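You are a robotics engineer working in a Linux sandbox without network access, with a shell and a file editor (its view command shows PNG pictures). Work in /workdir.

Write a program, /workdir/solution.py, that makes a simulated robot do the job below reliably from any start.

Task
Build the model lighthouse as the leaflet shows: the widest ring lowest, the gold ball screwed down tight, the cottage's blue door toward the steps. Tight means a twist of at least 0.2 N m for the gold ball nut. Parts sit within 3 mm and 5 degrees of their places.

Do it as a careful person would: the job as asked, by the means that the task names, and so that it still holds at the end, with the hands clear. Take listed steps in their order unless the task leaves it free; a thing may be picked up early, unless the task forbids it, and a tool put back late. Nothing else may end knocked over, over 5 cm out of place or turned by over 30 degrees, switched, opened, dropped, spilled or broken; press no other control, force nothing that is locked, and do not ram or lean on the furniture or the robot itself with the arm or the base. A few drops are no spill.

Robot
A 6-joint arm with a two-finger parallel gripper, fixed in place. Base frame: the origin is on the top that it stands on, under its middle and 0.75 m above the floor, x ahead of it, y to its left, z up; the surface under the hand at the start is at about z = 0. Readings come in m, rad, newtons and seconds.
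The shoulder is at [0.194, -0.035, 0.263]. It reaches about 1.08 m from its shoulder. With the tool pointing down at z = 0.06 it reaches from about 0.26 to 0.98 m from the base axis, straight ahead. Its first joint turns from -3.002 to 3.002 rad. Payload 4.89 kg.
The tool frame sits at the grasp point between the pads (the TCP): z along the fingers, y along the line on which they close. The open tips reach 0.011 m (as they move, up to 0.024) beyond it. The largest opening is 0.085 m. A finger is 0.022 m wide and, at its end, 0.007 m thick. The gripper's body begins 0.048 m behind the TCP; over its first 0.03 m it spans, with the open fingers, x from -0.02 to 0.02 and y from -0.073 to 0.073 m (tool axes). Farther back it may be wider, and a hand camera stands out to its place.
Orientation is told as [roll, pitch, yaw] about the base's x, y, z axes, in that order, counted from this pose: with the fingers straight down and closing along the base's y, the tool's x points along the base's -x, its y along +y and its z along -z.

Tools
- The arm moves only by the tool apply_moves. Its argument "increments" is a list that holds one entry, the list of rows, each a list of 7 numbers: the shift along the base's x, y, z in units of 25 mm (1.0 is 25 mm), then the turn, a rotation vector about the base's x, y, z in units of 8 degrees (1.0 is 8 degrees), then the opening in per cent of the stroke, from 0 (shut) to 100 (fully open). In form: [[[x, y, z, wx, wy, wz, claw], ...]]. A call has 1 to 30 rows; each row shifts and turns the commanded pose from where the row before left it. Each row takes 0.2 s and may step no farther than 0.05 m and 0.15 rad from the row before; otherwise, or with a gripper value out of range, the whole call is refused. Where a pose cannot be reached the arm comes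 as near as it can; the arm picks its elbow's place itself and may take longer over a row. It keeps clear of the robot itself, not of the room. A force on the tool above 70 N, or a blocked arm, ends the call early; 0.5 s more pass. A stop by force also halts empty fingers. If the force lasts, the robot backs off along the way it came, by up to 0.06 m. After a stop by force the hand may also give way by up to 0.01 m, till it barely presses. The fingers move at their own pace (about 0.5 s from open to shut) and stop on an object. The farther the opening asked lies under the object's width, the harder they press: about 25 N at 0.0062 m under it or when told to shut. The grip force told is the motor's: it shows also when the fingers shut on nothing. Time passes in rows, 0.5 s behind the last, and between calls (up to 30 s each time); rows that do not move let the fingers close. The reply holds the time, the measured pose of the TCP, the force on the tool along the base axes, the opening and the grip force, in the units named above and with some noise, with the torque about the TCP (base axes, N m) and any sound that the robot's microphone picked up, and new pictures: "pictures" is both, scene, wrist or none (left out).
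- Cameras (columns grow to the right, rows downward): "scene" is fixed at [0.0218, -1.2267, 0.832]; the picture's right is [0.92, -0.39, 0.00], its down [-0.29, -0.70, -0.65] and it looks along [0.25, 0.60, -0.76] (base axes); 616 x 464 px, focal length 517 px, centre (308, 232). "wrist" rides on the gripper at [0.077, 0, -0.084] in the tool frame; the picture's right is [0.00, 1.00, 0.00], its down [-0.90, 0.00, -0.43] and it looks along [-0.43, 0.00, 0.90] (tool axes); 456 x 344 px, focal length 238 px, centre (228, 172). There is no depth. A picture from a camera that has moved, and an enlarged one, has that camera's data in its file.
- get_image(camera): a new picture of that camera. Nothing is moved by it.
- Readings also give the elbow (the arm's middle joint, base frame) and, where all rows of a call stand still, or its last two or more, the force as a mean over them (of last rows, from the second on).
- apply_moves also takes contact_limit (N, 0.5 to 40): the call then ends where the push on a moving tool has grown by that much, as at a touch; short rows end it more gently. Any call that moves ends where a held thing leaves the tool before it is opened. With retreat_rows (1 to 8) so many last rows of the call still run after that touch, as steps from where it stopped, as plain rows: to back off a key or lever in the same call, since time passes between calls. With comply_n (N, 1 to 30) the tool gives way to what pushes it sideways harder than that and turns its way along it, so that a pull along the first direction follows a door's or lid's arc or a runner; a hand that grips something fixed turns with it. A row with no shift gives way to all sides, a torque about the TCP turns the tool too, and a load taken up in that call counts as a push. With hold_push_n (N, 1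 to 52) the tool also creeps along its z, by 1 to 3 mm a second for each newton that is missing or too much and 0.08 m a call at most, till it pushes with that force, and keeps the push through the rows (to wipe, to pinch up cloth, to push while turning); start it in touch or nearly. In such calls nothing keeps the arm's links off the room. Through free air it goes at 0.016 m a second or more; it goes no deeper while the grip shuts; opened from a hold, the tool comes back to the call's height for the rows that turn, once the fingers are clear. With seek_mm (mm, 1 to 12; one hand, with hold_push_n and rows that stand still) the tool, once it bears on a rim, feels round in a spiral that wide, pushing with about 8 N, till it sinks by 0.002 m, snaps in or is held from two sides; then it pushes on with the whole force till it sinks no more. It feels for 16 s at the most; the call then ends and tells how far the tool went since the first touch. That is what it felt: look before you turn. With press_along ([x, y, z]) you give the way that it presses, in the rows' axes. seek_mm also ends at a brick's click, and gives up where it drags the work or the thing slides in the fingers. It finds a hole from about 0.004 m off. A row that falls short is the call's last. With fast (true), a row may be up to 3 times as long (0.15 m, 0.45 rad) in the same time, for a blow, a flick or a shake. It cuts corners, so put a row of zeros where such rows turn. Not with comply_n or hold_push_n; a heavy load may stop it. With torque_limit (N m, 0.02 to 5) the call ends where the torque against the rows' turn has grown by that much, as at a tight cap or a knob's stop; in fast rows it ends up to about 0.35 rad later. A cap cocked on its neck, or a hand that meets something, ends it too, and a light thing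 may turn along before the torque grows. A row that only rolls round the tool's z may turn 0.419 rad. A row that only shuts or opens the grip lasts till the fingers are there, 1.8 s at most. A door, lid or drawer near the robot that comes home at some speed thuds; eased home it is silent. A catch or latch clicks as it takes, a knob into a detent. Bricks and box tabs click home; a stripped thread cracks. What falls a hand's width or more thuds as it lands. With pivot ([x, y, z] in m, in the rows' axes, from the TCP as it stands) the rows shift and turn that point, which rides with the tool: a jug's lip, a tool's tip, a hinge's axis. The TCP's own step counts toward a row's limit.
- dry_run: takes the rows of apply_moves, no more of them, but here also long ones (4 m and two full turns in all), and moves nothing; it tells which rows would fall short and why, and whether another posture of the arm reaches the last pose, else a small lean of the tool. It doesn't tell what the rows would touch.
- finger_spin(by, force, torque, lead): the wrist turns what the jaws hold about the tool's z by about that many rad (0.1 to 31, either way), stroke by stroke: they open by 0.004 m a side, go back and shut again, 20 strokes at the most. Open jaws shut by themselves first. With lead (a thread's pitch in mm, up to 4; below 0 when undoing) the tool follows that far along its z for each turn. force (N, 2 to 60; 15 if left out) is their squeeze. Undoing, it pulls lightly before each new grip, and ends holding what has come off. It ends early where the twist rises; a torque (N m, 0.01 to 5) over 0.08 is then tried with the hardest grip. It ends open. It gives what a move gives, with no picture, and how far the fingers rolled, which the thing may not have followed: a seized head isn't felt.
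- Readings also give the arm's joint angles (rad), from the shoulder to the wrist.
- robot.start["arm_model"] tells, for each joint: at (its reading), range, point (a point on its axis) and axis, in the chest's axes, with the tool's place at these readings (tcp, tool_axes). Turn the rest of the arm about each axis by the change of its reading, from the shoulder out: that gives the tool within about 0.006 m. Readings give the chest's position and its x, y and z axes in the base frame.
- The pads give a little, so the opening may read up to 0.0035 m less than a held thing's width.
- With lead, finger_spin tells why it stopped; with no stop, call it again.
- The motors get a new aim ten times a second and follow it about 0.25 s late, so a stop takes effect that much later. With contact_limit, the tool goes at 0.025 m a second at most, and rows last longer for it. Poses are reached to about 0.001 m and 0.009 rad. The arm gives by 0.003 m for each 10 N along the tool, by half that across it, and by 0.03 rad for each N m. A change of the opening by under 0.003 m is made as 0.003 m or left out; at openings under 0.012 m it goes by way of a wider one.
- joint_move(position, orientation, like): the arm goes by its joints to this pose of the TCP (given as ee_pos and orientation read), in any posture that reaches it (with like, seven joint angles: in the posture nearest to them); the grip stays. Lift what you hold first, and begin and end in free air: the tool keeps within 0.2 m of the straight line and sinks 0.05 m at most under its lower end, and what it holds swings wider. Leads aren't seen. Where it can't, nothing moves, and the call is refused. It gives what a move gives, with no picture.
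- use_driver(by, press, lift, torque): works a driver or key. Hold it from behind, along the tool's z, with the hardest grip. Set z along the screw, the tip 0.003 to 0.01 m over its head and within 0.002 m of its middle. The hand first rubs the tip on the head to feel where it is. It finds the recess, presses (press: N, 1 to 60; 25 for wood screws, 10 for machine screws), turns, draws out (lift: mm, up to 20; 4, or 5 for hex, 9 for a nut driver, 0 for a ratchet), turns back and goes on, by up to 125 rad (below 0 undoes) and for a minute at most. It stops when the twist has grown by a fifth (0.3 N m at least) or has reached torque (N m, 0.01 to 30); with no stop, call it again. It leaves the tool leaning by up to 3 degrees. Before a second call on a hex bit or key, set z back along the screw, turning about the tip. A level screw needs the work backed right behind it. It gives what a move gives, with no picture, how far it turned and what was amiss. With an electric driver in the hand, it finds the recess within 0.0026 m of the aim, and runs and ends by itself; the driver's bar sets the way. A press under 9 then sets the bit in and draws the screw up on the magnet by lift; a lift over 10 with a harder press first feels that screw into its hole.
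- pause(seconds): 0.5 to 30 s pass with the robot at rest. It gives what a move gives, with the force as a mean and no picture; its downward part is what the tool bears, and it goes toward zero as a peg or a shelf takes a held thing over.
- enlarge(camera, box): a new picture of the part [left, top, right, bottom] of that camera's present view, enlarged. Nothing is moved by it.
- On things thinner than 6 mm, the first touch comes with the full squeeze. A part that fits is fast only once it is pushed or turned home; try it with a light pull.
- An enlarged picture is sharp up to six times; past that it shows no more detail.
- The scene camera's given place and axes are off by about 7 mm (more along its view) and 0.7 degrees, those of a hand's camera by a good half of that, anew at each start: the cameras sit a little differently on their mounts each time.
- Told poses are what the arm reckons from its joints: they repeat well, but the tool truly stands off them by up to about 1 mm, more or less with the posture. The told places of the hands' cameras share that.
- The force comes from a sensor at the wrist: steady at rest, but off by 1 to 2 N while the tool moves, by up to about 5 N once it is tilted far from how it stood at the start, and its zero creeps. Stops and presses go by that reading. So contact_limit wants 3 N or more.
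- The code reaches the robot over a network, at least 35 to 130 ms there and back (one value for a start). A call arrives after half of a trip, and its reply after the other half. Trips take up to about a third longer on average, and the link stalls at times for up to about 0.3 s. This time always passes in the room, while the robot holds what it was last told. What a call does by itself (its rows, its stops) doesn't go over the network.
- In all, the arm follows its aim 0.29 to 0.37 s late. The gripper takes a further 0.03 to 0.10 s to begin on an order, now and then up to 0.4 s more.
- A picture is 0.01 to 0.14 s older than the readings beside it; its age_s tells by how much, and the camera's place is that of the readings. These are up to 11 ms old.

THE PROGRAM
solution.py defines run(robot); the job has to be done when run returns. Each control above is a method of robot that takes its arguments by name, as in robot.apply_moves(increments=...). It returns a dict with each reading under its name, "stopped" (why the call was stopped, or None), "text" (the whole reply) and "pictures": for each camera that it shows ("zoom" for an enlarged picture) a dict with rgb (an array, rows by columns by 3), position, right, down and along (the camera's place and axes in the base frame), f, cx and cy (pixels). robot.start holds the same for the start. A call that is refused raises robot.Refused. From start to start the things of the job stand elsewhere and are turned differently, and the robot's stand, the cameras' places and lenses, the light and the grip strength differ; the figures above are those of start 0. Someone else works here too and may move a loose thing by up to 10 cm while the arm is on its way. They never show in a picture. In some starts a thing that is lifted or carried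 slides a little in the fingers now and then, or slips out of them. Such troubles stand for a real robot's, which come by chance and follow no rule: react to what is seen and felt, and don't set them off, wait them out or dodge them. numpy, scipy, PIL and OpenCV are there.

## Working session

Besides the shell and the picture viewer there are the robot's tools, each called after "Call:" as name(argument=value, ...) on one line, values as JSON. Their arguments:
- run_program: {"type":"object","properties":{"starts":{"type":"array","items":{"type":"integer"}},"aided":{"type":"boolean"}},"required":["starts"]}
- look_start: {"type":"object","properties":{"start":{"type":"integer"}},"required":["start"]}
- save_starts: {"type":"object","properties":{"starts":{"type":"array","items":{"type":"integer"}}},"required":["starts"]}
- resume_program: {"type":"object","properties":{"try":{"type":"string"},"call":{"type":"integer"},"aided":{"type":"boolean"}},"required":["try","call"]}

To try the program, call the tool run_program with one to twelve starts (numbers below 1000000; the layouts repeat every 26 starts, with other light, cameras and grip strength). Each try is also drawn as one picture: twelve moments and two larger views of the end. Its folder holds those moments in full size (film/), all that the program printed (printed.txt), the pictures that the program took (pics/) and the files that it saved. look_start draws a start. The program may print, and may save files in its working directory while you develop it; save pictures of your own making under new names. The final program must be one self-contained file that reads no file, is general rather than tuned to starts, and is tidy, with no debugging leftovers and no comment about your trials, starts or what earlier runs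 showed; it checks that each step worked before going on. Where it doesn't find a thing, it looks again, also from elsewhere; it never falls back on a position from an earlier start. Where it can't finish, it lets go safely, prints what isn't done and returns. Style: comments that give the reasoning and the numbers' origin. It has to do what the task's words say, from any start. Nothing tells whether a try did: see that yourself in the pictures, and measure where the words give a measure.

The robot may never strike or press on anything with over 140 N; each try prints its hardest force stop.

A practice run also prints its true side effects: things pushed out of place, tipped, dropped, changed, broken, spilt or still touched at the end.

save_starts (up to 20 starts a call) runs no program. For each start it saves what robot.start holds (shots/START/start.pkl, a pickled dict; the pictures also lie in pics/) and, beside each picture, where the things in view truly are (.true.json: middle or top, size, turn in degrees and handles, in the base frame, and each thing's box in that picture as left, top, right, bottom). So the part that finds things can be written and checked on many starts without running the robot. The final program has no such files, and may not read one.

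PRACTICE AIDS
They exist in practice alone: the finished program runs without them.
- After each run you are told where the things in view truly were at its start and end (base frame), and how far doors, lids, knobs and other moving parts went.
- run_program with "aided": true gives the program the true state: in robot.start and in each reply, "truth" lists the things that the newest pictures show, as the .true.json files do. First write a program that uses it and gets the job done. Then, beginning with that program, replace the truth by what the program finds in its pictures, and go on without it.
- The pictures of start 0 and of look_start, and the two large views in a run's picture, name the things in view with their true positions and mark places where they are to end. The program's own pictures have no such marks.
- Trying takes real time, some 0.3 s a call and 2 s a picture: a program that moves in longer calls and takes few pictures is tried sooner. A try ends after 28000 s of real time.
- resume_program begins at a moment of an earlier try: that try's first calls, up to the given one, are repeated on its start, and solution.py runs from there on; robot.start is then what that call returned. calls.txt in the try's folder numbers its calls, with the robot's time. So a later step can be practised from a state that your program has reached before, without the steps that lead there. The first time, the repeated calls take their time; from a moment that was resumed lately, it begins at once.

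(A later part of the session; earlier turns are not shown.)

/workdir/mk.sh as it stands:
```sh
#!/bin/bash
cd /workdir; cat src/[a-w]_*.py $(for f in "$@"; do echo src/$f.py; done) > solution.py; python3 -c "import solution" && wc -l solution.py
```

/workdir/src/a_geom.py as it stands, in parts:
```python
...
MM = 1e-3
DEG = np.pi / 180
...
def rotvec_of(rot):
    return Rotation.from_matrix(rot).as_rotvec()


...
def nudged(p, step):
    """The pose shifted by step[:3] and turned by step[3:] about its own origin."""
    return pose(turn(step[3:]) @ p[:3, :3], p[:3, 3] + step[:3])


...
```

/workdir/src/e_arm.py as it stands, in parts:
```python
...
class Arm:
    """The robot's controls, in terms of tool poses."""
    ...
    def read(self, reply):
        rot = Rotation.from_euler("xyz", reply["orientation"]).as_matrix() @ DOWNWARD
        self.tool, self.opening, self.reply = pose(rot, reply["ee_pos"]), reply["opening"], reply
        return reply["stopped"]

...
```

```bash
cd /workdir; wc -l src/*; sed 's/stopped in row [0-9]*: the force on the tool changed by as much as was asked; the commanded pose now lies on the row.s line, as far along as the tool got/TOUCH/' runs/007_start2/printed.txt | head -150
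```

```text
   90 src/a_geom.py
  211 src/b_shape.py
  219 src/c_models.py
  185 src/d_view.py
  117 src/e_arm.py
  111 src/f_world.py
   93 src/g_plan.py
  142 src/h_search.py
   96 src/i_eyes.py
  251 src/k_job.py
   38 src/y_dev.py
   36 src/z_aid.py
 1589 total
aim [ 0.33318287 -0.5841119   0.        ] [0.269, -0.598, 0.112]
{'name': 'lighthouse leaflet', 'centre': [0.57, -0.785, 0.133], 'size': [0.42, 0.193, 0.265], 'yaw': -90.0, 'tilt': 0, 'foot_top_z': [0.0, 0.265]}
leaflet [ 0.4735 -0.785   0.    ] 0.0 12 2
calibrated 0.65 [ 3.1  5.8 -2.  -2.3 -4.3  1.9] [[0.3, -0.0, 0.1], [-0.1, -0.3, -0.2], [0.0, 0.1, -0.1], [0.1, 0.3, 0.1], [0.1, -0.3, -0.1], [-0.2, 0.0, -0.2], [-0.2, -0.2, 0.3], [-0.0, 0.3, 0.4], [-0.0, 0.1, -0.2]]
== cottage call 35 t 28.4
inspect cottage 0.95 [ 0.4108 -0.8328  0.0239] tilt 0.0 [[0.3, 0.4, 0.3], [-0.3, -0.4, 0.0]]
door [np.float32(-0.08487352), None]
plan cottage lean 15 tip [-0.2  0.  13.4] flaw 0.13 0.2 t 35.0
  before 0.9 1.0 0.94 [-0.38  0.07 -0.05] 0.0
  miss [0.28 0.02 0.03] 0.37
  settled [0.18 0.12 0.13] 0.3
  shut 0.0381 0.038 25.4 [-0.4, 1.0, 0.1]
  in hand 0.77 0.89 [-0.01  0.05  0.07] [ 0.1  0.  -0. ] opening 0.0381
  in hand 0.86 0.89 [-0.06  0.    0.08] [ 0.1 -0.1 -0. ] opening 0.0381
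  sight 0.84 0.65 [ 0.5  -0.68  0.35] 0.41 [[0.4, 0.1, 0.1], [-0.4, -0.1, -0.1]]
  in hand 0.85 0.88 [-0.39  0.34  0.13] [ 0.  0. -0.] opening 0.0381
  down TOUCH short 6.5 [ 0.01 -0.19  6.51] [-0.7, 0.3, -0.2] [-0.05, -0.07, 0.01]
  seek time: 77.8
ee_pos: [0.2392, -0.5468, 0.061]
orientation: [0.012, -0.269, -1.347]
ft_force: [0.1, -1.0, 1.3]
mean force: [-1.71, 0.55, 5.33]
wrist_torque: [0.05, -0.16, 0.0]
opening: 0.0381
grip_force: 25.3
joint angles: [-1.513, 0.565, 0.0, 2.131, 2.958, 1.517, -0.159]
elbow: [0.08, -0.227, 0.622]
joints allow a turn about the tool's z of: [3.142, -2.793]
the tool went since the first touch: [-0.0009, 0.0007, 0.0]
chest position: [0.0, 0.0, 0.263]
chest axes: [[1.0, 0.0, 0.0], [0.0, 1.0, 0.0], [0.0, 0.0, 1.0]]
stopped in row 12: it sank and bears again, or is held from two sides; the commanded pose is now the measured one
  down [-0.69  0.81  0.21] [-0.3, -1.0, 0.9]
== cottage roof call 70 t 81.9
inspect cottage roof 0.88 [ 0.1756 -0.8321  0.0255] tilt 0.0 [[-0.1, -0.4, 0.4], [0.1, 0.4, -0.1]]
plan cottage roof lean 0 tip [0. 0. 4.] flaw 0.0 0.21 t 91.0
  before 0.87 1.0 0.89 [ 0.22 -0.56  0.27] 0.0
  miss [0.22 0.28 0.04] 0.18
  settled [-0.18 -0.52 -0.06] 0.18
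  shut 0.044 0.044 25.5 [-0.4, 0.4, 0.9]
  in hand 0.75 0.86 [-0.27 -0.07 -0.1 ] [0.1 0.1 0.1] opening 0.044
  in hand 0.87 0.85 [-0.56  0.08  0.17] [ 0.1 -0.   0.1] opening 0.044
  sight 0.78 0.53 [0.29 0.03 1.16] 0.15 [[0.1, 0.0, 0.1], [-0.1, -0.0, -0.0]]
  in hand 0.84 0.86 [-0.15  0.33  0.11] [-0.   0.1  0.2] opening 0.044
  down TOUCH short -0.3 [-0.   -0.24 -0.26] [-0.5, 0.2, 1.1] [-0.05, -0.09, -0.01]
== widest white ring call 101 t 126.3
inspect widest white ring 0.89 [ 0.4228 -0.2295  0.022 ] tilt 0.0 [[-0.1, -0.2, 0.5], [0.1, 0.2, -0.1]]
plan widest white ring lean 35 tip [ 1.7  0.  11.6] flaw 0.35 0.03 t 132.7
  before 0.82 0.99 0.86 [-0.31 -0.22 -0.16] 2.6
  miss [-0.11  0.83 -0.31] 0.03
  settled [-0.01  0.33  0.59] 0.03
  shut 0.0571 0.0591 17.4 [-1.2, -0.7, 1.6]
  in hand 0.8 0.93 [ 0.28  0.43 -1.19] [-2.1  0.4 -3.1] opening 0.0571
  in hand 0.76 0.94 [ 0.66  0.28 -1.43] [-3.1  0.4 -4.3] opening 0.0571
  sight 0.85 1.0 [-0.19 -0.1  -0.33] 0.01 [[0.2, -0.1, 0.0], [-0.2, 0.1, -0.1]]
  in hand 0.84 0.9 [0.8  0.37 0.29] [1.8 0.9 4.8] opening 0.0559
  down TOUCH short 200.6 [-1.0000e-02  4.0000e-01  2.0063e+02] [-1.4, 0.2, 0.9] [0.08, -0.09, 0.09]
  seek time: 178.1
ee_pos: [0.2619, -0.6336, 0.1737]
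orientation: [0.009, -0.614, -1.606]
ft_force: [-1.3, 0.3, 0.4]
mean force: [-1.25, 1.63, 2.53]
wrist_torque: [0.02, -0.11, 0.1]
opening: 0.0559
grip_force: 15.8
joint angles: [-1.431, 0.513, 0.0, 2.011, 3.131, 1.662, 0.143]
elbow: [0.096, -0.2051, 0.633]
joints allow a turn about the tool's z of: [2.793, -3.142]
the tool went since the first touch: [0.0001, 0.0008, -0.0665]
chest position: [0.0, 0.0, 0.263]
chest axes: [[1.0, 0.0, 0.0], [0.0, 1.0, 0.0], [0.0, 0.0, 1.0]]
  down [-0.31  2.    2.43] [-1.0, -0.1, 1.1]
== wide red ring call 136 t 186.8
inspect wide red ring 0.85 [ 0.215  -0.3135  0.0219] tilt 0.0 [[0.1, -0.1, 0.5], [-0.1, 0.1, -0.2]]
plan wide red ring lean -50 tip [-4.   0.  14.6] flaw 0.44 0.03 t 192.8
  before 0.87 0.87 0.84 [ 0.18 -1.05 -0.57] 3.0
  miss [0.12 0.04 0.21] 0.26
  settled [ 0.22 -0.06  0.11] 0.3
  shut 0.0524 0.0545 18.3 [0.6, 0.9, 0.5]
  in hand 0.8 0.98 [-0.66  0.25  0.99] [ 0.8 -0.1  1. ] opening 0.0524
  in hand 0.88 0.92 [-0.37  0.54  0.4 ] [ 0.  -0.6  0. ] opening 0.0524
  sight 0.0 0.0 [0. 0. 0.] 0.0 [[0.0, 0.0, 0.0], [0.0, 0.0, 0.0]]
  in hand 0.89 0.91 [-0.57  0.63  0.75] [-0.1 -0.6 -0.1] opening 0.0524
  down TOUCH short 158.5 [-2.9000e-01 -6.0000e-02  1.5852e+02] [-1.4, -0.3, 0.9] [-0.23, 0.06, -0.05]
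   #167 ['heard: thud']
== middle white ring call 169 t 231.5
inspect middle white ring 0.86 [ 0.3958 -0.338   0.0215] tilt 0.0 [[0.4, -0.1, 0.1], [-0.4, 0.1, 0.1]]
plan middle white ring lean 35 tip [1.7 0.  9.6] flaw 0.31 0.01 t 239.5
  before 0.9 1.0 0.87 [-0.37  0.73  0.54] 13.2
  miss [-0.21  0.18 -0.07] 0.26
  settled [ 0.39  0.78 -0.07] 0.44
  shut 0.0473 0.04990000000000001 17.6 [-2.2, 0.3, 2.0]
  in hand 0.89 0.85 [-0.27  0.7  -0.17] [-1.9  0.3 -2.6] opening 0.0473
  in hand 0.86 0.85 [ 0.5   0.33 -1.06] [-3.   0.3 -4.2] opening 0.0473
  sight 0.87 1.0 [-0.1  -0.23 -0.45] 0.01 [[0.5, 0.0, 0.0], [-0.5, -0.0, -0.1]]
  in hand 0.85 0.86 [ 0.53  0.38 -0.6 ] [-2.9  0.3 -4. ] opening 0.0473
  down TOUCH short 147.8 [  0.17  -0.26 147.84] [-1.5, -0.6, 1.8] [0.1, -0.1, 0.12]
  seek time: 277.6
ee_pos: [0.2589, -0.6339, 0.1711]
orientation: [0.0, -0.607, -1.349]
ft_force: [-1.5, 0.5, 0.9]
mean force: [-1.35, 0.14, 2.47]
wrist_torque: [0.01, -0.11, 0.11]
opening: 0.0476
grip_force: 17.9
joint angles: [-1.503, 0.501, 0.0, 2.037, 3.14, 1.484, -0.126]
elbow: [0.0811, -0.2029, 0.636]
joints allow a turn about the tool's z of: [3.142, -2.793]
the tool went since the first touch: [-0.0005, 0.0014, -0.0801]
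chest position: [0.0, 0.0, 0.263]
chest axes: [[1.0, 0.0, 0.0], [0.0, 1.0, 0.0], [0.0, 0.0, 1.0]]
  down [-0.43  1.54  0.94] [-1.3, -0.1, 2.3]
== narrow red ring call 201 t 284.3
inspect narrow red ring 0.87 [ 0.2997 -0.2254  0.022 ] tilt 0.0 [[0.1, -0.1, 0.6], [-0.1, 0.1, -0.2]]
plan narrow red ring lean -25 tip [-0.7  0.  10.5] flaw 0.22 0.03 t 291.9
  before 0.79 0.83 0.85 [ 0.77 -0.96 -0.4 ] 2.9
  miss [0.3  0.25 0.09] 0.31
  settled [-0.5  -0.25  0.29] 0.31
  shut 0.0428 0.04530000000000001 17.5 [-0.3, 0.3, 0.3]
  in hand 0.8 0.8 [-0.27  0.31  0.83] [0.4 0.1 0.2] opening 0.0428
  in hand 0.8 0.79 [-0.36  0.52  0.47] [0.2 0.3 0.1] opening 0.0428
  sight 0.0 0.0 [0. 0. 0.] 0.0 [[0.0, 0.0, 0.0], [0.0, 0.0, 0.0]]
  in hand 0.82 0.77 [-1.02  0.69  3.57] [0.4 1.5 0.2] opening 0.042
  down TOUCH short 110.1 [-8.0000e-02 -7.6000e-01  1.1014e+02] [-0.5, -0.2, 1.5] [-0.1, -0.1, -0.02]
   #232 ['heard: thud']
== narrowest white ring call 234 t 328.4
inspect narrowest white ring 0.88 [ 0.234  -0.2297  0.0218] tilt 0.0 [[0.3, -0.4, 0.1], [-0.3, 0.4, 0.2]]
plan narrowest white ring lean -25 tip [-0.7  0.  10.5] flaw 0.22 0.01 t 335.6
  before 0.85 0.82 0.87 [ 0.33 -0.59  0.06] 5.2
  miss [-0.07 -0.43  0.12] 0.29
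  settled [-0.27  0.47 -0.98] 0.27
  shut 0.0381 0.04070000000000001 17.7 [-0.1, 0.1, 0.2]
  in hand 0.77 0.78 [ 0.04  0.15 -1.78] [-0.1 -0.4 -0.1] opening 0.0381
  in hand 0.75 0.78 [-0.64  0.29 -0.35] [-0.6 -0.1 -0.3] opening 0.0381
  sight 0.0 0.0 [0. 0. 0.] 0.0 [[0.0, 0.0, 0.0], [0.0, 0.0, 0.0]]
  in hand 0.75 0.77 [ 0.14  0.49 -1.56] [-0.1 -0.5 -0. ] opening 0.0381
  down TOUCH short -0.0 [-0.44 -0.06 -0.02] [0.1, 0.2, 0.0] [0.01, -0.03, 0.05]
== gallery call 267 t 374.9
inspect gallery 0.72 [ 0.2996 -0.3139  0.0166] tilt 0.0 [[0.6, -0.2, 0.1], [-0.6, 0.2, 0.2]]
plan gallery lean 15 tip [0.2 0.  5.4] flaw 1.03 0.02 t 384.0
  before 0.69 1.0 0.73 [ 0.46 -0.12  0.19] 3.4
  miss [0.35 0.61 0.09] 0.19
  settled [-0.65  0.31  0.09] 0.37
  shut 0.0559 0.057 19.7 [-1.2, -0.1, 0.4]
  in hand 0.65 0.94 [-0.63  0.29 -0.35] [-0.  0.  0.] opening 0.0559
  in hand 0.63 0.94 [-0.78  0.6  -0.24] [-0. -0. -0.] opening 0.0559
  sight 0.87 0.95 [-0.1   0.53  0.64] 0.0 [[-0.0, -0.0, -0.1], [0.0, 0.0, 0.2]]
  in hand 0.64 0.94 [-0.7   0.19 -0.47] [ 0.1 -0.  -0. ] opening 0.0559
  down TOUCH short 0.1 [ 0.2  -0.08  0.13] [-1.4, 0.0, 1.4] [-0.01, -0.15, 0.05]
== lens call 300 t 424.6
```

View /workdir/runs/007_start2/film.png

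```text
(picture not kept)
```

```bash
cd /workdir; cat > src/z_exp.py <<'E'

def run(robot):
    A=Arm(robot); cmd=A.tool.copy()
    def mv(d,n=1,rest=2,w=(0,0,0),tag='',**kw):
        nonlocal cmd
        d=np.array(d,float)*MM; w=np.array(w,float)
        rows=[[*(d/n/0.025),*(w/n/8),100.]]*n+[[0,0,0,0,0,0,100.]]*rest
        A.read(robot.apply_moves(increments=[[list(map(float,r)) for r in rows]],**kw)); cmd=nudged(cmd,np.r_[d,w*DEG])
        show(tag+str(np.round(d*1e3,1)))
    def show(t): print(t.ljust(30),np.round((A.tool[:3,3]-cmd[:3,3])*1e3,1),np.round(rotvec_of(A.tool[:3,:3]@cmd[:3,:3].T)/DEG,2),A.reply['time'],A.reply['ft_force'])
    mv((-150,-400,60),12,0)
    for k in range(4): A.read(robot.pause(seconds=0.5)); show('pause')
    for k in range(6): mv((0.3,0,0))
    for k in range(6): mv((-0.3,0,0))
    for k in range(5): mv((0,0.3,0))
    for k in range(5): mv((0,-0.3,0))
    for k in range(3): mv((0,0,0))
    for k in range(3):
        mv((0,0,30),2); mv((0,0,-30),2); A.read(robot.pause(seconds=1)); show('pause')
    for k in range(3):
        mv((20,10,0),2); mv((-20,-10,0),2)
    mv((0,0,40),2)
    for k in range(6): mv((0,0,-8),2,contact_limit=6,tag='slow')
    for k in range(4): mv((0.5,0,-3),1,tag='diag')
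    for k in range(4): mv((-0.5,0.5,-3),1,tag='diag')
E
./mk.sh z_exp
```

```text
1540 solution.py
```

Call:
run_program(starts=[2], aided=true)

```text
start 2: the program ran to its end; ended at 86 s after 60 calls; force stops 0; side effects: none; picture: runs/008_start2/film.png
truly, at the start (base frame, m): grey model rock middle [0.269, -0.598, 0.112], turned 103.0 degrees; widest white tower ring middle [0.423, -0.23, 0.021], turned 71.0 degrees; wide red tower ring middle [0.215, -0.314, 0.021], turned -90.0 degrees; middle white tower ring middle [0.396, -0.338, 0.021], turned -89.0 degrees; narrow red tower ring middle [0.3, -0.226, 0.021], turned -90.0 degrees; narrowest white tower ring middle [0.234, -0.23, 0.021], turned 138.0 degrees; gallery middle [0.3, -0.314, 0.016], turned -90.0 degrees; yellow lens middle [0.231, -0.85, 0.02], turned 5.0 degrees; lantern glass middle [0.21, -0.9, 0.024], turned -90.0 degrees; round red roof middle [0.306, -0.792, 0.019], turned 11.0 degrees; white cottage middle [0.411, -0.833, 0.023], turned 53.0 degrees; cottage roof middle [0.176, -0.833, 0.025], turned 8.0 degrees; gold ball nut middle [0.29, -0.862, 0.02], turned -137.0 degrees; desk fan vanes middle [0.445, 0.06, 0.265], turned to 0.0 degrees (shut 0.0, open 180.0); desk fan plug middle [0.688, -0.12, 0.15], turned -90.0 degrees; desk fan middle [0.485, 0.071, 0.2], turned -75.0 degrees
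truly, at the end (base frame, m): grey model rock middle [0.269, -0.598, 0.112], turned 103.0 degrees; widest white tower ring middle [0.423, -0.23, 0.021], turned 71.0 degrees; wide red tower ring middle [0.215, -0.314, 0.021], turned -90.0 degrees; middle white tower ring middle [0.396, -0.338, 0.021], turned -89.0 degrees; narrow red tower ring middle [0.3, -0.226, 0.021], turned -90.0 degrees; narrowest white tower ring middle [0.234, -0.23, 0.021], turned 138.0 degrees; gallery middle [0.3, -0.314, 0.016], turned -90.0 degrees; yellow lens middle [0.231, -0.85, 0.02], turned 5.0 degrees; lantern glass middle [0.21, -0.9, 0.024], turned -90.0 degrees; round red roof middle [0.306, -0.792, 0.019], turned 11.0 degrees; white cottage middle [0.411, -0.833, 0.023], turned 53.0 degrees; cottage roof middle [0.176, -0.833, 0.025], turned 8.0 degrees; gold ball nut middle [0.29, -0.862, 0.02], turned -137.0 degrees; mosquito heater switch middle [0.51, -0.51, 0.025], turned to -7.0 degrees (shut -7.0, open 7.0); mosquito mat heater middle [0.558, -0.52, 0.028], turned -90.0 degrees; lighthouse parts board middle [0.3, -0.86, 0.004], turned -90.0 degrees
truly, parts that move: desk fan vanes turns from 0 (shut) to 180 (open) degrees: 0 at the start, 0 to 0 on the way, 0 at the end; mosquito heater switch turns from -7 (shut) to 7 (open) degrees: -7 at the start, -7 to -7 on the way, -7 at the end
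            [ 0.2  0.2 -0.3] [0. 0. 0.] 41.0 [-0.4, -0.2, -0.3]
[ 0.  0. 30.]                  [-0.   0.7 -0.1] [0. 0. 0.] 42.5 [-0.1, 0.1, -0.5]
[  0.   0. -30.]               [ 0.3  0.2 -0.1] [0. 0. 0.] 44.1 [0.2, -0.2, -0.1]
pause                          [0.3 0.2 0. ] [0. 0. 0.] 45.6 [-0.4, -0.2, 0.3]
[ 0.  0. 30.]                  [0.2 0.4 0. ] [0. 0. 0.] 47.1 [0.0, 0.4, 0.0]
[  0.   0. -30.]               [ 0.2  0.2 -0.4] [0. 0. 0.] 48.7 [-0.3, 0.1, 0.7]
pause                          [ 0.2  0.2 -0.3] [0. 0. 0.] 50.2 [0.0, -0.2, 0.9]
[ 0.  0. 30.]                  [ 0.4  0.  -0.1] [0. 0. 0.] 51.8 [-0.2, -0.1, -0.1]
[  0.   0. -30.]               [-0.   0.3  0.1] [0. 0. 0.] 53.3 [-0.5, -0.5, 0.4]
pause                          [-0.   0.3  0.2] [0. 0. 0.] 54.9 [-0.2, -0.8, 0.2]
[20. 10.  0.]                  [-0.1  0.4  0.6] [0. 0. 0.] 56.4 [-0.5, -0.4, 0.4]
[-20. -10.   0.]               [-0.2  0.4 -0.3] [0. 0. 0.] 58.0 [-0.1, -0.2, 0.1]
[20. 10.  0.]                  [-0.3  0.3 -0.4] [0. 0. 0.] 59.5 [-0.7, -0.1, 0.5]
[-20. -10.   0.]               [ 0.4  0.3 -0.5] [0. 0. 0.] 61.0 [0.0, 0.1, 0.4]
[20. 10.  0.]                  [ 0.1  0.6 -0.2] [0. 0. 0.] 62.6 [-0.4, -0.2, 0.7]
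[-20. -10.   0.]               [-0.2  0.5 -0.3] [0. 0. 0.] 64.1 [0.4, 0.1, -0.3]
[ 0.  0. 40.]                  [-0.   0.4  0.2] [0. 0. 0.] 65.7 [-0.6, -0.3, -0.1]
slow[ 0.  0. -8.]              [-0.1  0.5  0.6] [0. 0. 0.] 67.2 [-0.6, 0.0, 0.6]
slow[ 0.  0. -8.]              [-0.1  0.4  0.1] [0. 0. 0.] 68.7 [-0.3, -0.1, 0.7]
slow[ 0.  0. -8.]              [-0.1  0.5  0.5] [0. 0. 0.] 70.3 [-0.3, 0.0, 1.2]
slow[ 0.  0. -8.]              [ 0.1  0.5 -0.1] [0. 0. 0.] 71.8 [-0.6, 0.1, 0.8]
slow[ 0.  0. -8.]              [-0.   0.4 -0.2] [0. 0. 0.] 73.3 [-0.2, 0.1, 1.1]
slow[ 0.  0. -8.]              [ 0.1  0.3 -0.4] [0. 0. 0.] 74.9 [0.0, 0.0, 1.1]
diag[ 0.5  0.  -3. ]           [-0.4  0.3 -0.3] [0. 0. 0.] 76.2 [-0.5, 0.1, 0.5]
diag[ 0.5  0.  -3. ]           [-0.3  0.5  0. ] [0. 0. 0.] 77.6 [-0.5, 0.1, 0.9]
diag[ 0.5  0.  -3. ]           [-0.1  0.9 -0.1] [0. 0. 0.] 78.9 [-0.2, -0.1, 0.4]
diag[ 0.5  0.  -3. ]           [-0.  -0.3 -0.1] [0. 0. 0.] 80.2 [-0.1, 0.0, 0.4]
diag[-0.5  0.5 -3. ]           [ 0.1  0.5 -0.3] [0. 0. 0.] 81.6 [-0.1, -0.5, 0.0]
diag[-0.5  0.5 -3. ]           [-0.4  0.5 -0.2] [0. 0. 0.] 82.9 [-0.4, 0.0, 0.7]
diag[-0.5  0.5 -3. ]           [ 0.3  0.  -0.4] [0. 0. 0.] 84.3 [-0.2, 0.0, 0.3]
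diag[-0.5  0.5 -3. ]           [-0.   0.3  0.3] [0. 0. 0.] 85.6 [0.0, 0.5, 0.3]
```

```bash
cd /workdir; cat runs/008_start2/printed.txt; sed 's/stopped in row [0-9]*: the force on the tool changed by as much as was asked; the commanded pose now lies on the row.s line, as far along as the tool got/TOUCH/' runs/007_start2/printed.txt | sed -n 150,190p
```

```text
[-150. -400.   60.]            [-0.1  0.8  0. ] [0.11 0.   0.  ] 3.1 [-0.9, 0.1, 0.1]
pause                          [-0.1  0.8 -0.1] [0. 0. 0.] 4.2 [-0.7, -0.2, -0.2]
pause                          [-0.1  0.8 -0.1] [0. 0. 0.] 5.2 [-0.8, 0.2, -0.2]
pause                          [-0.1  0.8 -0.1] [0. 0. 0.] 6.3 [-0.9, 0.2, -0.1]
pause                          [-0.1  0.8 -0.1] [0. 0. 0.] 7.4 [-0.8, 0.6, -0.4]
[0.3 0.  0. ]                  [-0.4  0.8 -0.1] [0. 0. 0.] 8.7 [-0.8, 0.2, -0.1]
[0.3 0.  0. ]                  [-0.7  0.8 -0.1] [0. 0. 0.] 10.1 [-0.8, 0.3, -0.1]
[0.3 0.  0. ]                  [0.1 0.7 0.1] [0. 0. 0.] 11.4 [-0.6, 0.2, 0.2]
[0.3 0.  0. ]                  [-0.3  0.7  0.1] [0. 0. 0.] 12.8 [-0.4, 0.3, 0.2]
[0.3 0.  0. ]                  [-0.6  0.7  0.1] [0. 0. 0.] 14.1 [-0.4, 0.2, 0.3]
[0.3 0.  0. ]                  [-0.   0.3 -0.1] [0. 0. 0.] 15.5 [-0.5, -0.3, 0.4]
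[-0.3  0.   0. ]               [ 0.4  0.3 -0.1] [0. 0. 0.] 16.8 [-0.4, -0.1, 0.2]
[-0.3  0.   0. ]               [ 0.6  0.3 -0.1] [0. 0. 0.] 18.1 [-0.2, 0.1, -0.1]
[-0.3  0.   0. ]               [-0.1 -0.1 -0.1] [0. 0. 0.] 19.5 [-0.2, -0.3, 0.3]
[-0.3  0.   0. ]               [ 0.2 -0.1 -0.1] [0. 0. 0.] 20.9 [-0.2, -0.1, 0.2]
[-0.3  0.   0. ]               [ 0.5 -0.1 -0.1] [0. 0. 0.] 22.2 [0.3, -0.4, 0.5]
[-0.3  0.   0. ]               [-0.1 -0.2 -0.2] [0. 0. 0.] 23.5 [-0.1, 0.2, 0.2]
[0.  0.3 0. ]                  [-0.4  0.7  0. ] [0. 0. 0.] 24.9 [0.0, 0.0, 0.2]
[0.  0.3 0. ]                  [-0.4  0.4 -0.1] [0. 0. 0.] 26.2 [0.3, 0.2, -0.1]
[0.  0.3 0. ]                  [-0.4  0.1  0. ] [0. 0. 0.] 27.6 [0.0, 0.0, -0.2]
[0.  0.3 0. ]                  [-0.4 -0.2  0. ] [0. 0. 0.] 28.9 [-0.2, 0.1, 0.3]
[0.  0.3 0. ]                  [0.3 0.5 0. ] [0. 0. 0.] 30.3 [-0.2, 0.3, 0.2]
[ 0.  -0.3  0. ]               [ 0.3  0.8 -0.1] [0. 0. 0.] 31.6 [-0.4, 0.2, -0.1]
[ 0.  -0.3  0. ]               [-0.1  0.3  0. ] [0. 0. 0.] 32.9 [-0.1, 0.0, 0.1]
[ 0.  -0.3  0. ]               [-0.1  0.6  0. ] [0. 0. 0.] 34.3 [-0.1, 0.0, 0.5]
[ 0.  -0.3  0. ]               [-0.1  0.9  0. ] [0. 0. 0.] 35.6 [-0.1, -0.4, 0.1]
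[ 0.  -0.3  0. ]               [ 0.2  0.2 -0.3] [0. 0. 0.] 37.0 [0.1, -0.8, 0.0]
[0. 0. 0.]                     [ 0.2  0.2 -0.3] [0. 0. 0.] 38.3 [-0.6, -0.1, 0.2]
[0. 0. 0.]                     [ 0.2  0.2 -0.3] [0. 0. 0.] 39.6 [-0.2, -0.4, 0.0]
[0. 0. 0.]                     [ 0.2  0.2 -0.3] [0. 0. 0.] 41.0 [-0.4, -0.2, -0.3]
[ 0.  0. 30.]                  [-0.   0.7 -0.1] [0. 0. 0.] 42.5 [-0.1, 0.1, -0.5]
[  0.   0. -30.]               [ 0.3  0.2 -0.1] [0. 0. 0.] 44.1 [0.2, -0.2, -0.1]
pause                          [0.3 0.2 0. ] [0. 0. 0.] 45.6 [-0.4, -0.2, 0.3]
[ 0.  0. 30.]                  [0.2 0.4 0. ] [0. 0. 0.] 47.1 [0.0, 0.4, 0.0]
[  0.   0. -30.]               [ 0.2  0.2 -0.4] [0. 0. 0.] 48.7 [-0.3, 0.1, 0.7]
pause                          [ 0.2  0.2 -0.3] [0. 0. 0.] 50.2 [0.0, -0.2, 0.9]
[ 0.  0. 30.]                  [ 0.4  0.  -0.1] [0. 0. 0.] 51.8 [-0.2, -0.1, -0.1]
[  0.   0. -30.]               [-0.   0.3  0.1] [0. 0. 0.] 53.3 [-0.5, -0.5, 0.4]
pause                          [-0.   0.3  0.2] [0. 0. 0.] 54.9 [-0.2, -0.8, 0.2]
[20. 10.  0.]                  [-0.1  0.4  0.6] [0. 0. 0.] 56.4 [-0.5, -0.4, 0.4]
[-20. -10.   0.]               [-0.2  0.4 -0.3] [0. 0. 0.] 58.0 [-0.1, -0.2, 0.1]
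[20. 10.  0.]                  [-0.3  0.3 -0.4] [0. 0. 0.] 59.5 [-0.7, -0.1, 0.5]
[-20. -10.   0.]               [ 0.4  0.3 -0.5] [0. 0. 0.] 61.0 [0.0, 0.1, 0.4]
[20. 10.  0.]                  [ 0.1  0.6 -0.2] [0. 0. 0.] 62.6 [-0.4, -0.2, 0.7]
[-20. -10.   0.]               [-0.2  0.5 -0.3] [0. 0. 0.] 64.1 [0.4, 0.1, -0.3]
[ 0.  0. 40.]                  [-0.   0.4  0.2] [0. 0. 0.] 65.7 [-0.6, -0.3, -0.1]
slow[ 0.  0. -8.]              [-0.1  0.5  0.6] [0. 0. 0.] 67.2 [-0.6, 0.0, 0.6]
slow[ 0.  0. -8.]              [-0.1  0.4  0.1] [0. 0. 0.] 68.7 [-0.3, -0.1, 0.7]
slow[ 0.  0. -8.]              [-0.1  0.5  0.5] [0. 0. 0.] 70.3 [-0.3, 0.0, 1.2]
slow[ 0.  0. -8.]              [ 0.1  0.5 -0.1] [0. 0. 0.] 71.8 [-0.6, 0.1, 0.8]
slow[ 0.  0. -8.]              [-0.   0.4 -0.2] [0. 0. 0.] 73.3 [-0.2, 0.1, 1.1]
slow[ 0.  0. -8.]              [ 0.1  0.3 -0.4] [0. 0. 0.] 74.9 [0.0, 0.0, 1.1]
diag[ 0.5  0.  -3. ]           [-0.4  0.3 -0.3] [0. 0. 0.] 76.2 [-0.5, 0.1, 0.5]
diag[ 0.5  0.  -3. ]           [-0.3  0.5  0. ] [0. 0. 0.] 77.6 [-0.5, 0.1, 0.9]
diag[ 0.5  0.  -3. ]           [-0.1  0.9 -0.1] [0. 0. 0.] 78.9 [-0.2, -0.1, 0.4]
diag[ 0.5  0.  -3. ]           [-0.  -0.3 -0.1] [0. 0. 0.] 80.2 [-0.1, 0.0, 0.4]
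diag[-0.5  0.5 -3. ]           [ 0.1  0.5 -0.3] [0. 0. 0.] 81.6 [-0.1, -0.5, 0.0]
diag[-0.5  0.5 -3. ]           [-0.4  0.5 -0.2] [0. 0. 0.] 82.9 [-0.4, 0.0, 0.7]
diag[-0.5  0.5 -3. ]           [ 0.3  0.  -0.4] [0. 0. 0.] 84.3 [-0.2, 0.0, 0.3]
diag[-0.5  0.5 -3. ]           [-0.   0.3  0.3] [0. 0. 0.] 85.6 [0.0, 0.5, 0.3]
== lens call 300 t 424.6
inspect lens 0.75 [ 0.2308 -0.8497  0.02  ] tilt 0.0 [[-0.3, 0.0, 0.0], [0.3, -0.0, -0.0]]
plan lens lean 0 tip [ 0.  0. 10.] flaw 0.3 0.02 t 432.2
  before 0.96 1.0 0.5 [ 1.4  -0.18  0.51] 6.5
  miss [0.14 0.14 0.08] 0.42
  settled [0.14 0.34 0.38] 0.25
  shut 0.0192 0.020399999999999998 20.2 [-1.1, 1.5, 2.8]
  in hand 0.84 0.59 [ 0.75  0.18 -1.84] [ 1.9 -1.1 -0. ] opening 0.0192
  in hand 0.85 0.59 [ 0.23 -0.02 -1.4 ] [ 2.  -1.3 -0. ] opening 0.0192
  sight 0.83 1.0 [0.   0.38 0.7 ] 0.01 [[0.2, 0.1, -0.0], [-0.2, -0.1, 0.1]]
  in hand 0.81 0.61 [ 0.6   0.46 -1.48] [ 1.6 -1.  -0. ] opening 0.0192
  down TOUCH short 13.4 [ 0.18 -0.   13.36] [-1.6, -0.6, 0.0] [-0.02, -0.14, 0.01]
== lantern glass call 333 t 467.4
inspect lantern glass 0.55 [ 0.2097 -0.8994  0.0242] tilt 0.0 [[-0.2, 0.1, -0.0], [0.2, -0.1, 0.1]]
plan lantern glass lean 15 tip [ 0.2  0.  17.4] flaw 0.33 0.03 t 476.4
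  before 0.49 1.0 0.54 [ 0.21 -0.21  0.5 ] 0.4
  miss [ 0.41 -0.42  0.16] 0.29
  settled [ 0.01  0.88 -0.04] 0.29
  shut 0.0376 0.0378 25.1 [-1.4, 0.3, 0.6]
  in hand 0.51 0.93 [ 0.64  0.56 -1.71] [ 0.2 -0.2 -0.1] opening 0.0376
  in hand 0.5 0.91 [ 0.99  0.24 -2.  ] [ 0.1 -0.2 -0. ] opening 0.0376
  sight 0.8 1.0 [-0.19  0.73  0.94] 0.01 [[0.1, -0.0, 0.0], [-0.1, 0.0, 0.0]]
  in hand 0.48 0.92 [ 0.91  0.24 -2.27] [-0.  -0.4  0. ] opening 0.0376
  down TOUCH short 0.4 [-0.36 -0.04  0.37] [-1.1, 0.0, 1.6] [-0.02, -0.14, 0.05]
== round roof call 366 t 514.0
inspect round roof 0.88 [ 0.3054 -0.7913  0.0192] tilt 0.0 [[-0.0, -0.3, 0.0], [0.0, 0.3, 0.2]]
plan round roof lean 0 tip [5. 0. 2.] flaw 0.6 0.2 t 521.4
  before 0.88 1.0 0.89 [ 0.44 -0.51  0.45] 10.0
  miss [ 0.61 -0.01  0.19] 0.26
  settled [-0.29  0.19 -0.41] 0.43
  shut 0.0467 0.048 20.4 [-1.1, 0.4, 0.1]
  in hand 0.9 0.91 [ 0.01 -0.12  0.02] [-0.1 -0.  -0. ] opening 0.0467
  in hand 0.83 0.91 [-0.39  0.54 -0.27] [ 0.  -0.1 -0. ] opening 0.0467
  sight 0.82 0.5 [0.04 0.26 0.87] 0.01 [[0.1, 0.0, 0.0], [-0.1, -0.0, 0.1]]
  in hand 0.81 0.91 [ 0.02  0.15 -0.35] [-0.  -0.1  0. ] opening 0.0467
  down TOUCH short 0.8 [ 0.23 -0.34  0.84] [-0.9, 0.3, 1.0] [-0.08, -0.17, 0.02]
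== gold ball nut call 399 t 559.6
inspect gold ball nut 0.92 [ 0.2899 -0.8615  0.0198] tilt 0.0 [[-0.3, -0.1, 0.1], [0.3, 0.1, 0.0]]
plan gold ball nut lean 0 tip [0. 0. 5.] flaw 0.0 0.1 t 566.4
  before 0.89 1.0 0.92 [ 0.03 -0.44  0.87] 2.6
  miss [-0.08 -0.04  0.43] 0.46
```

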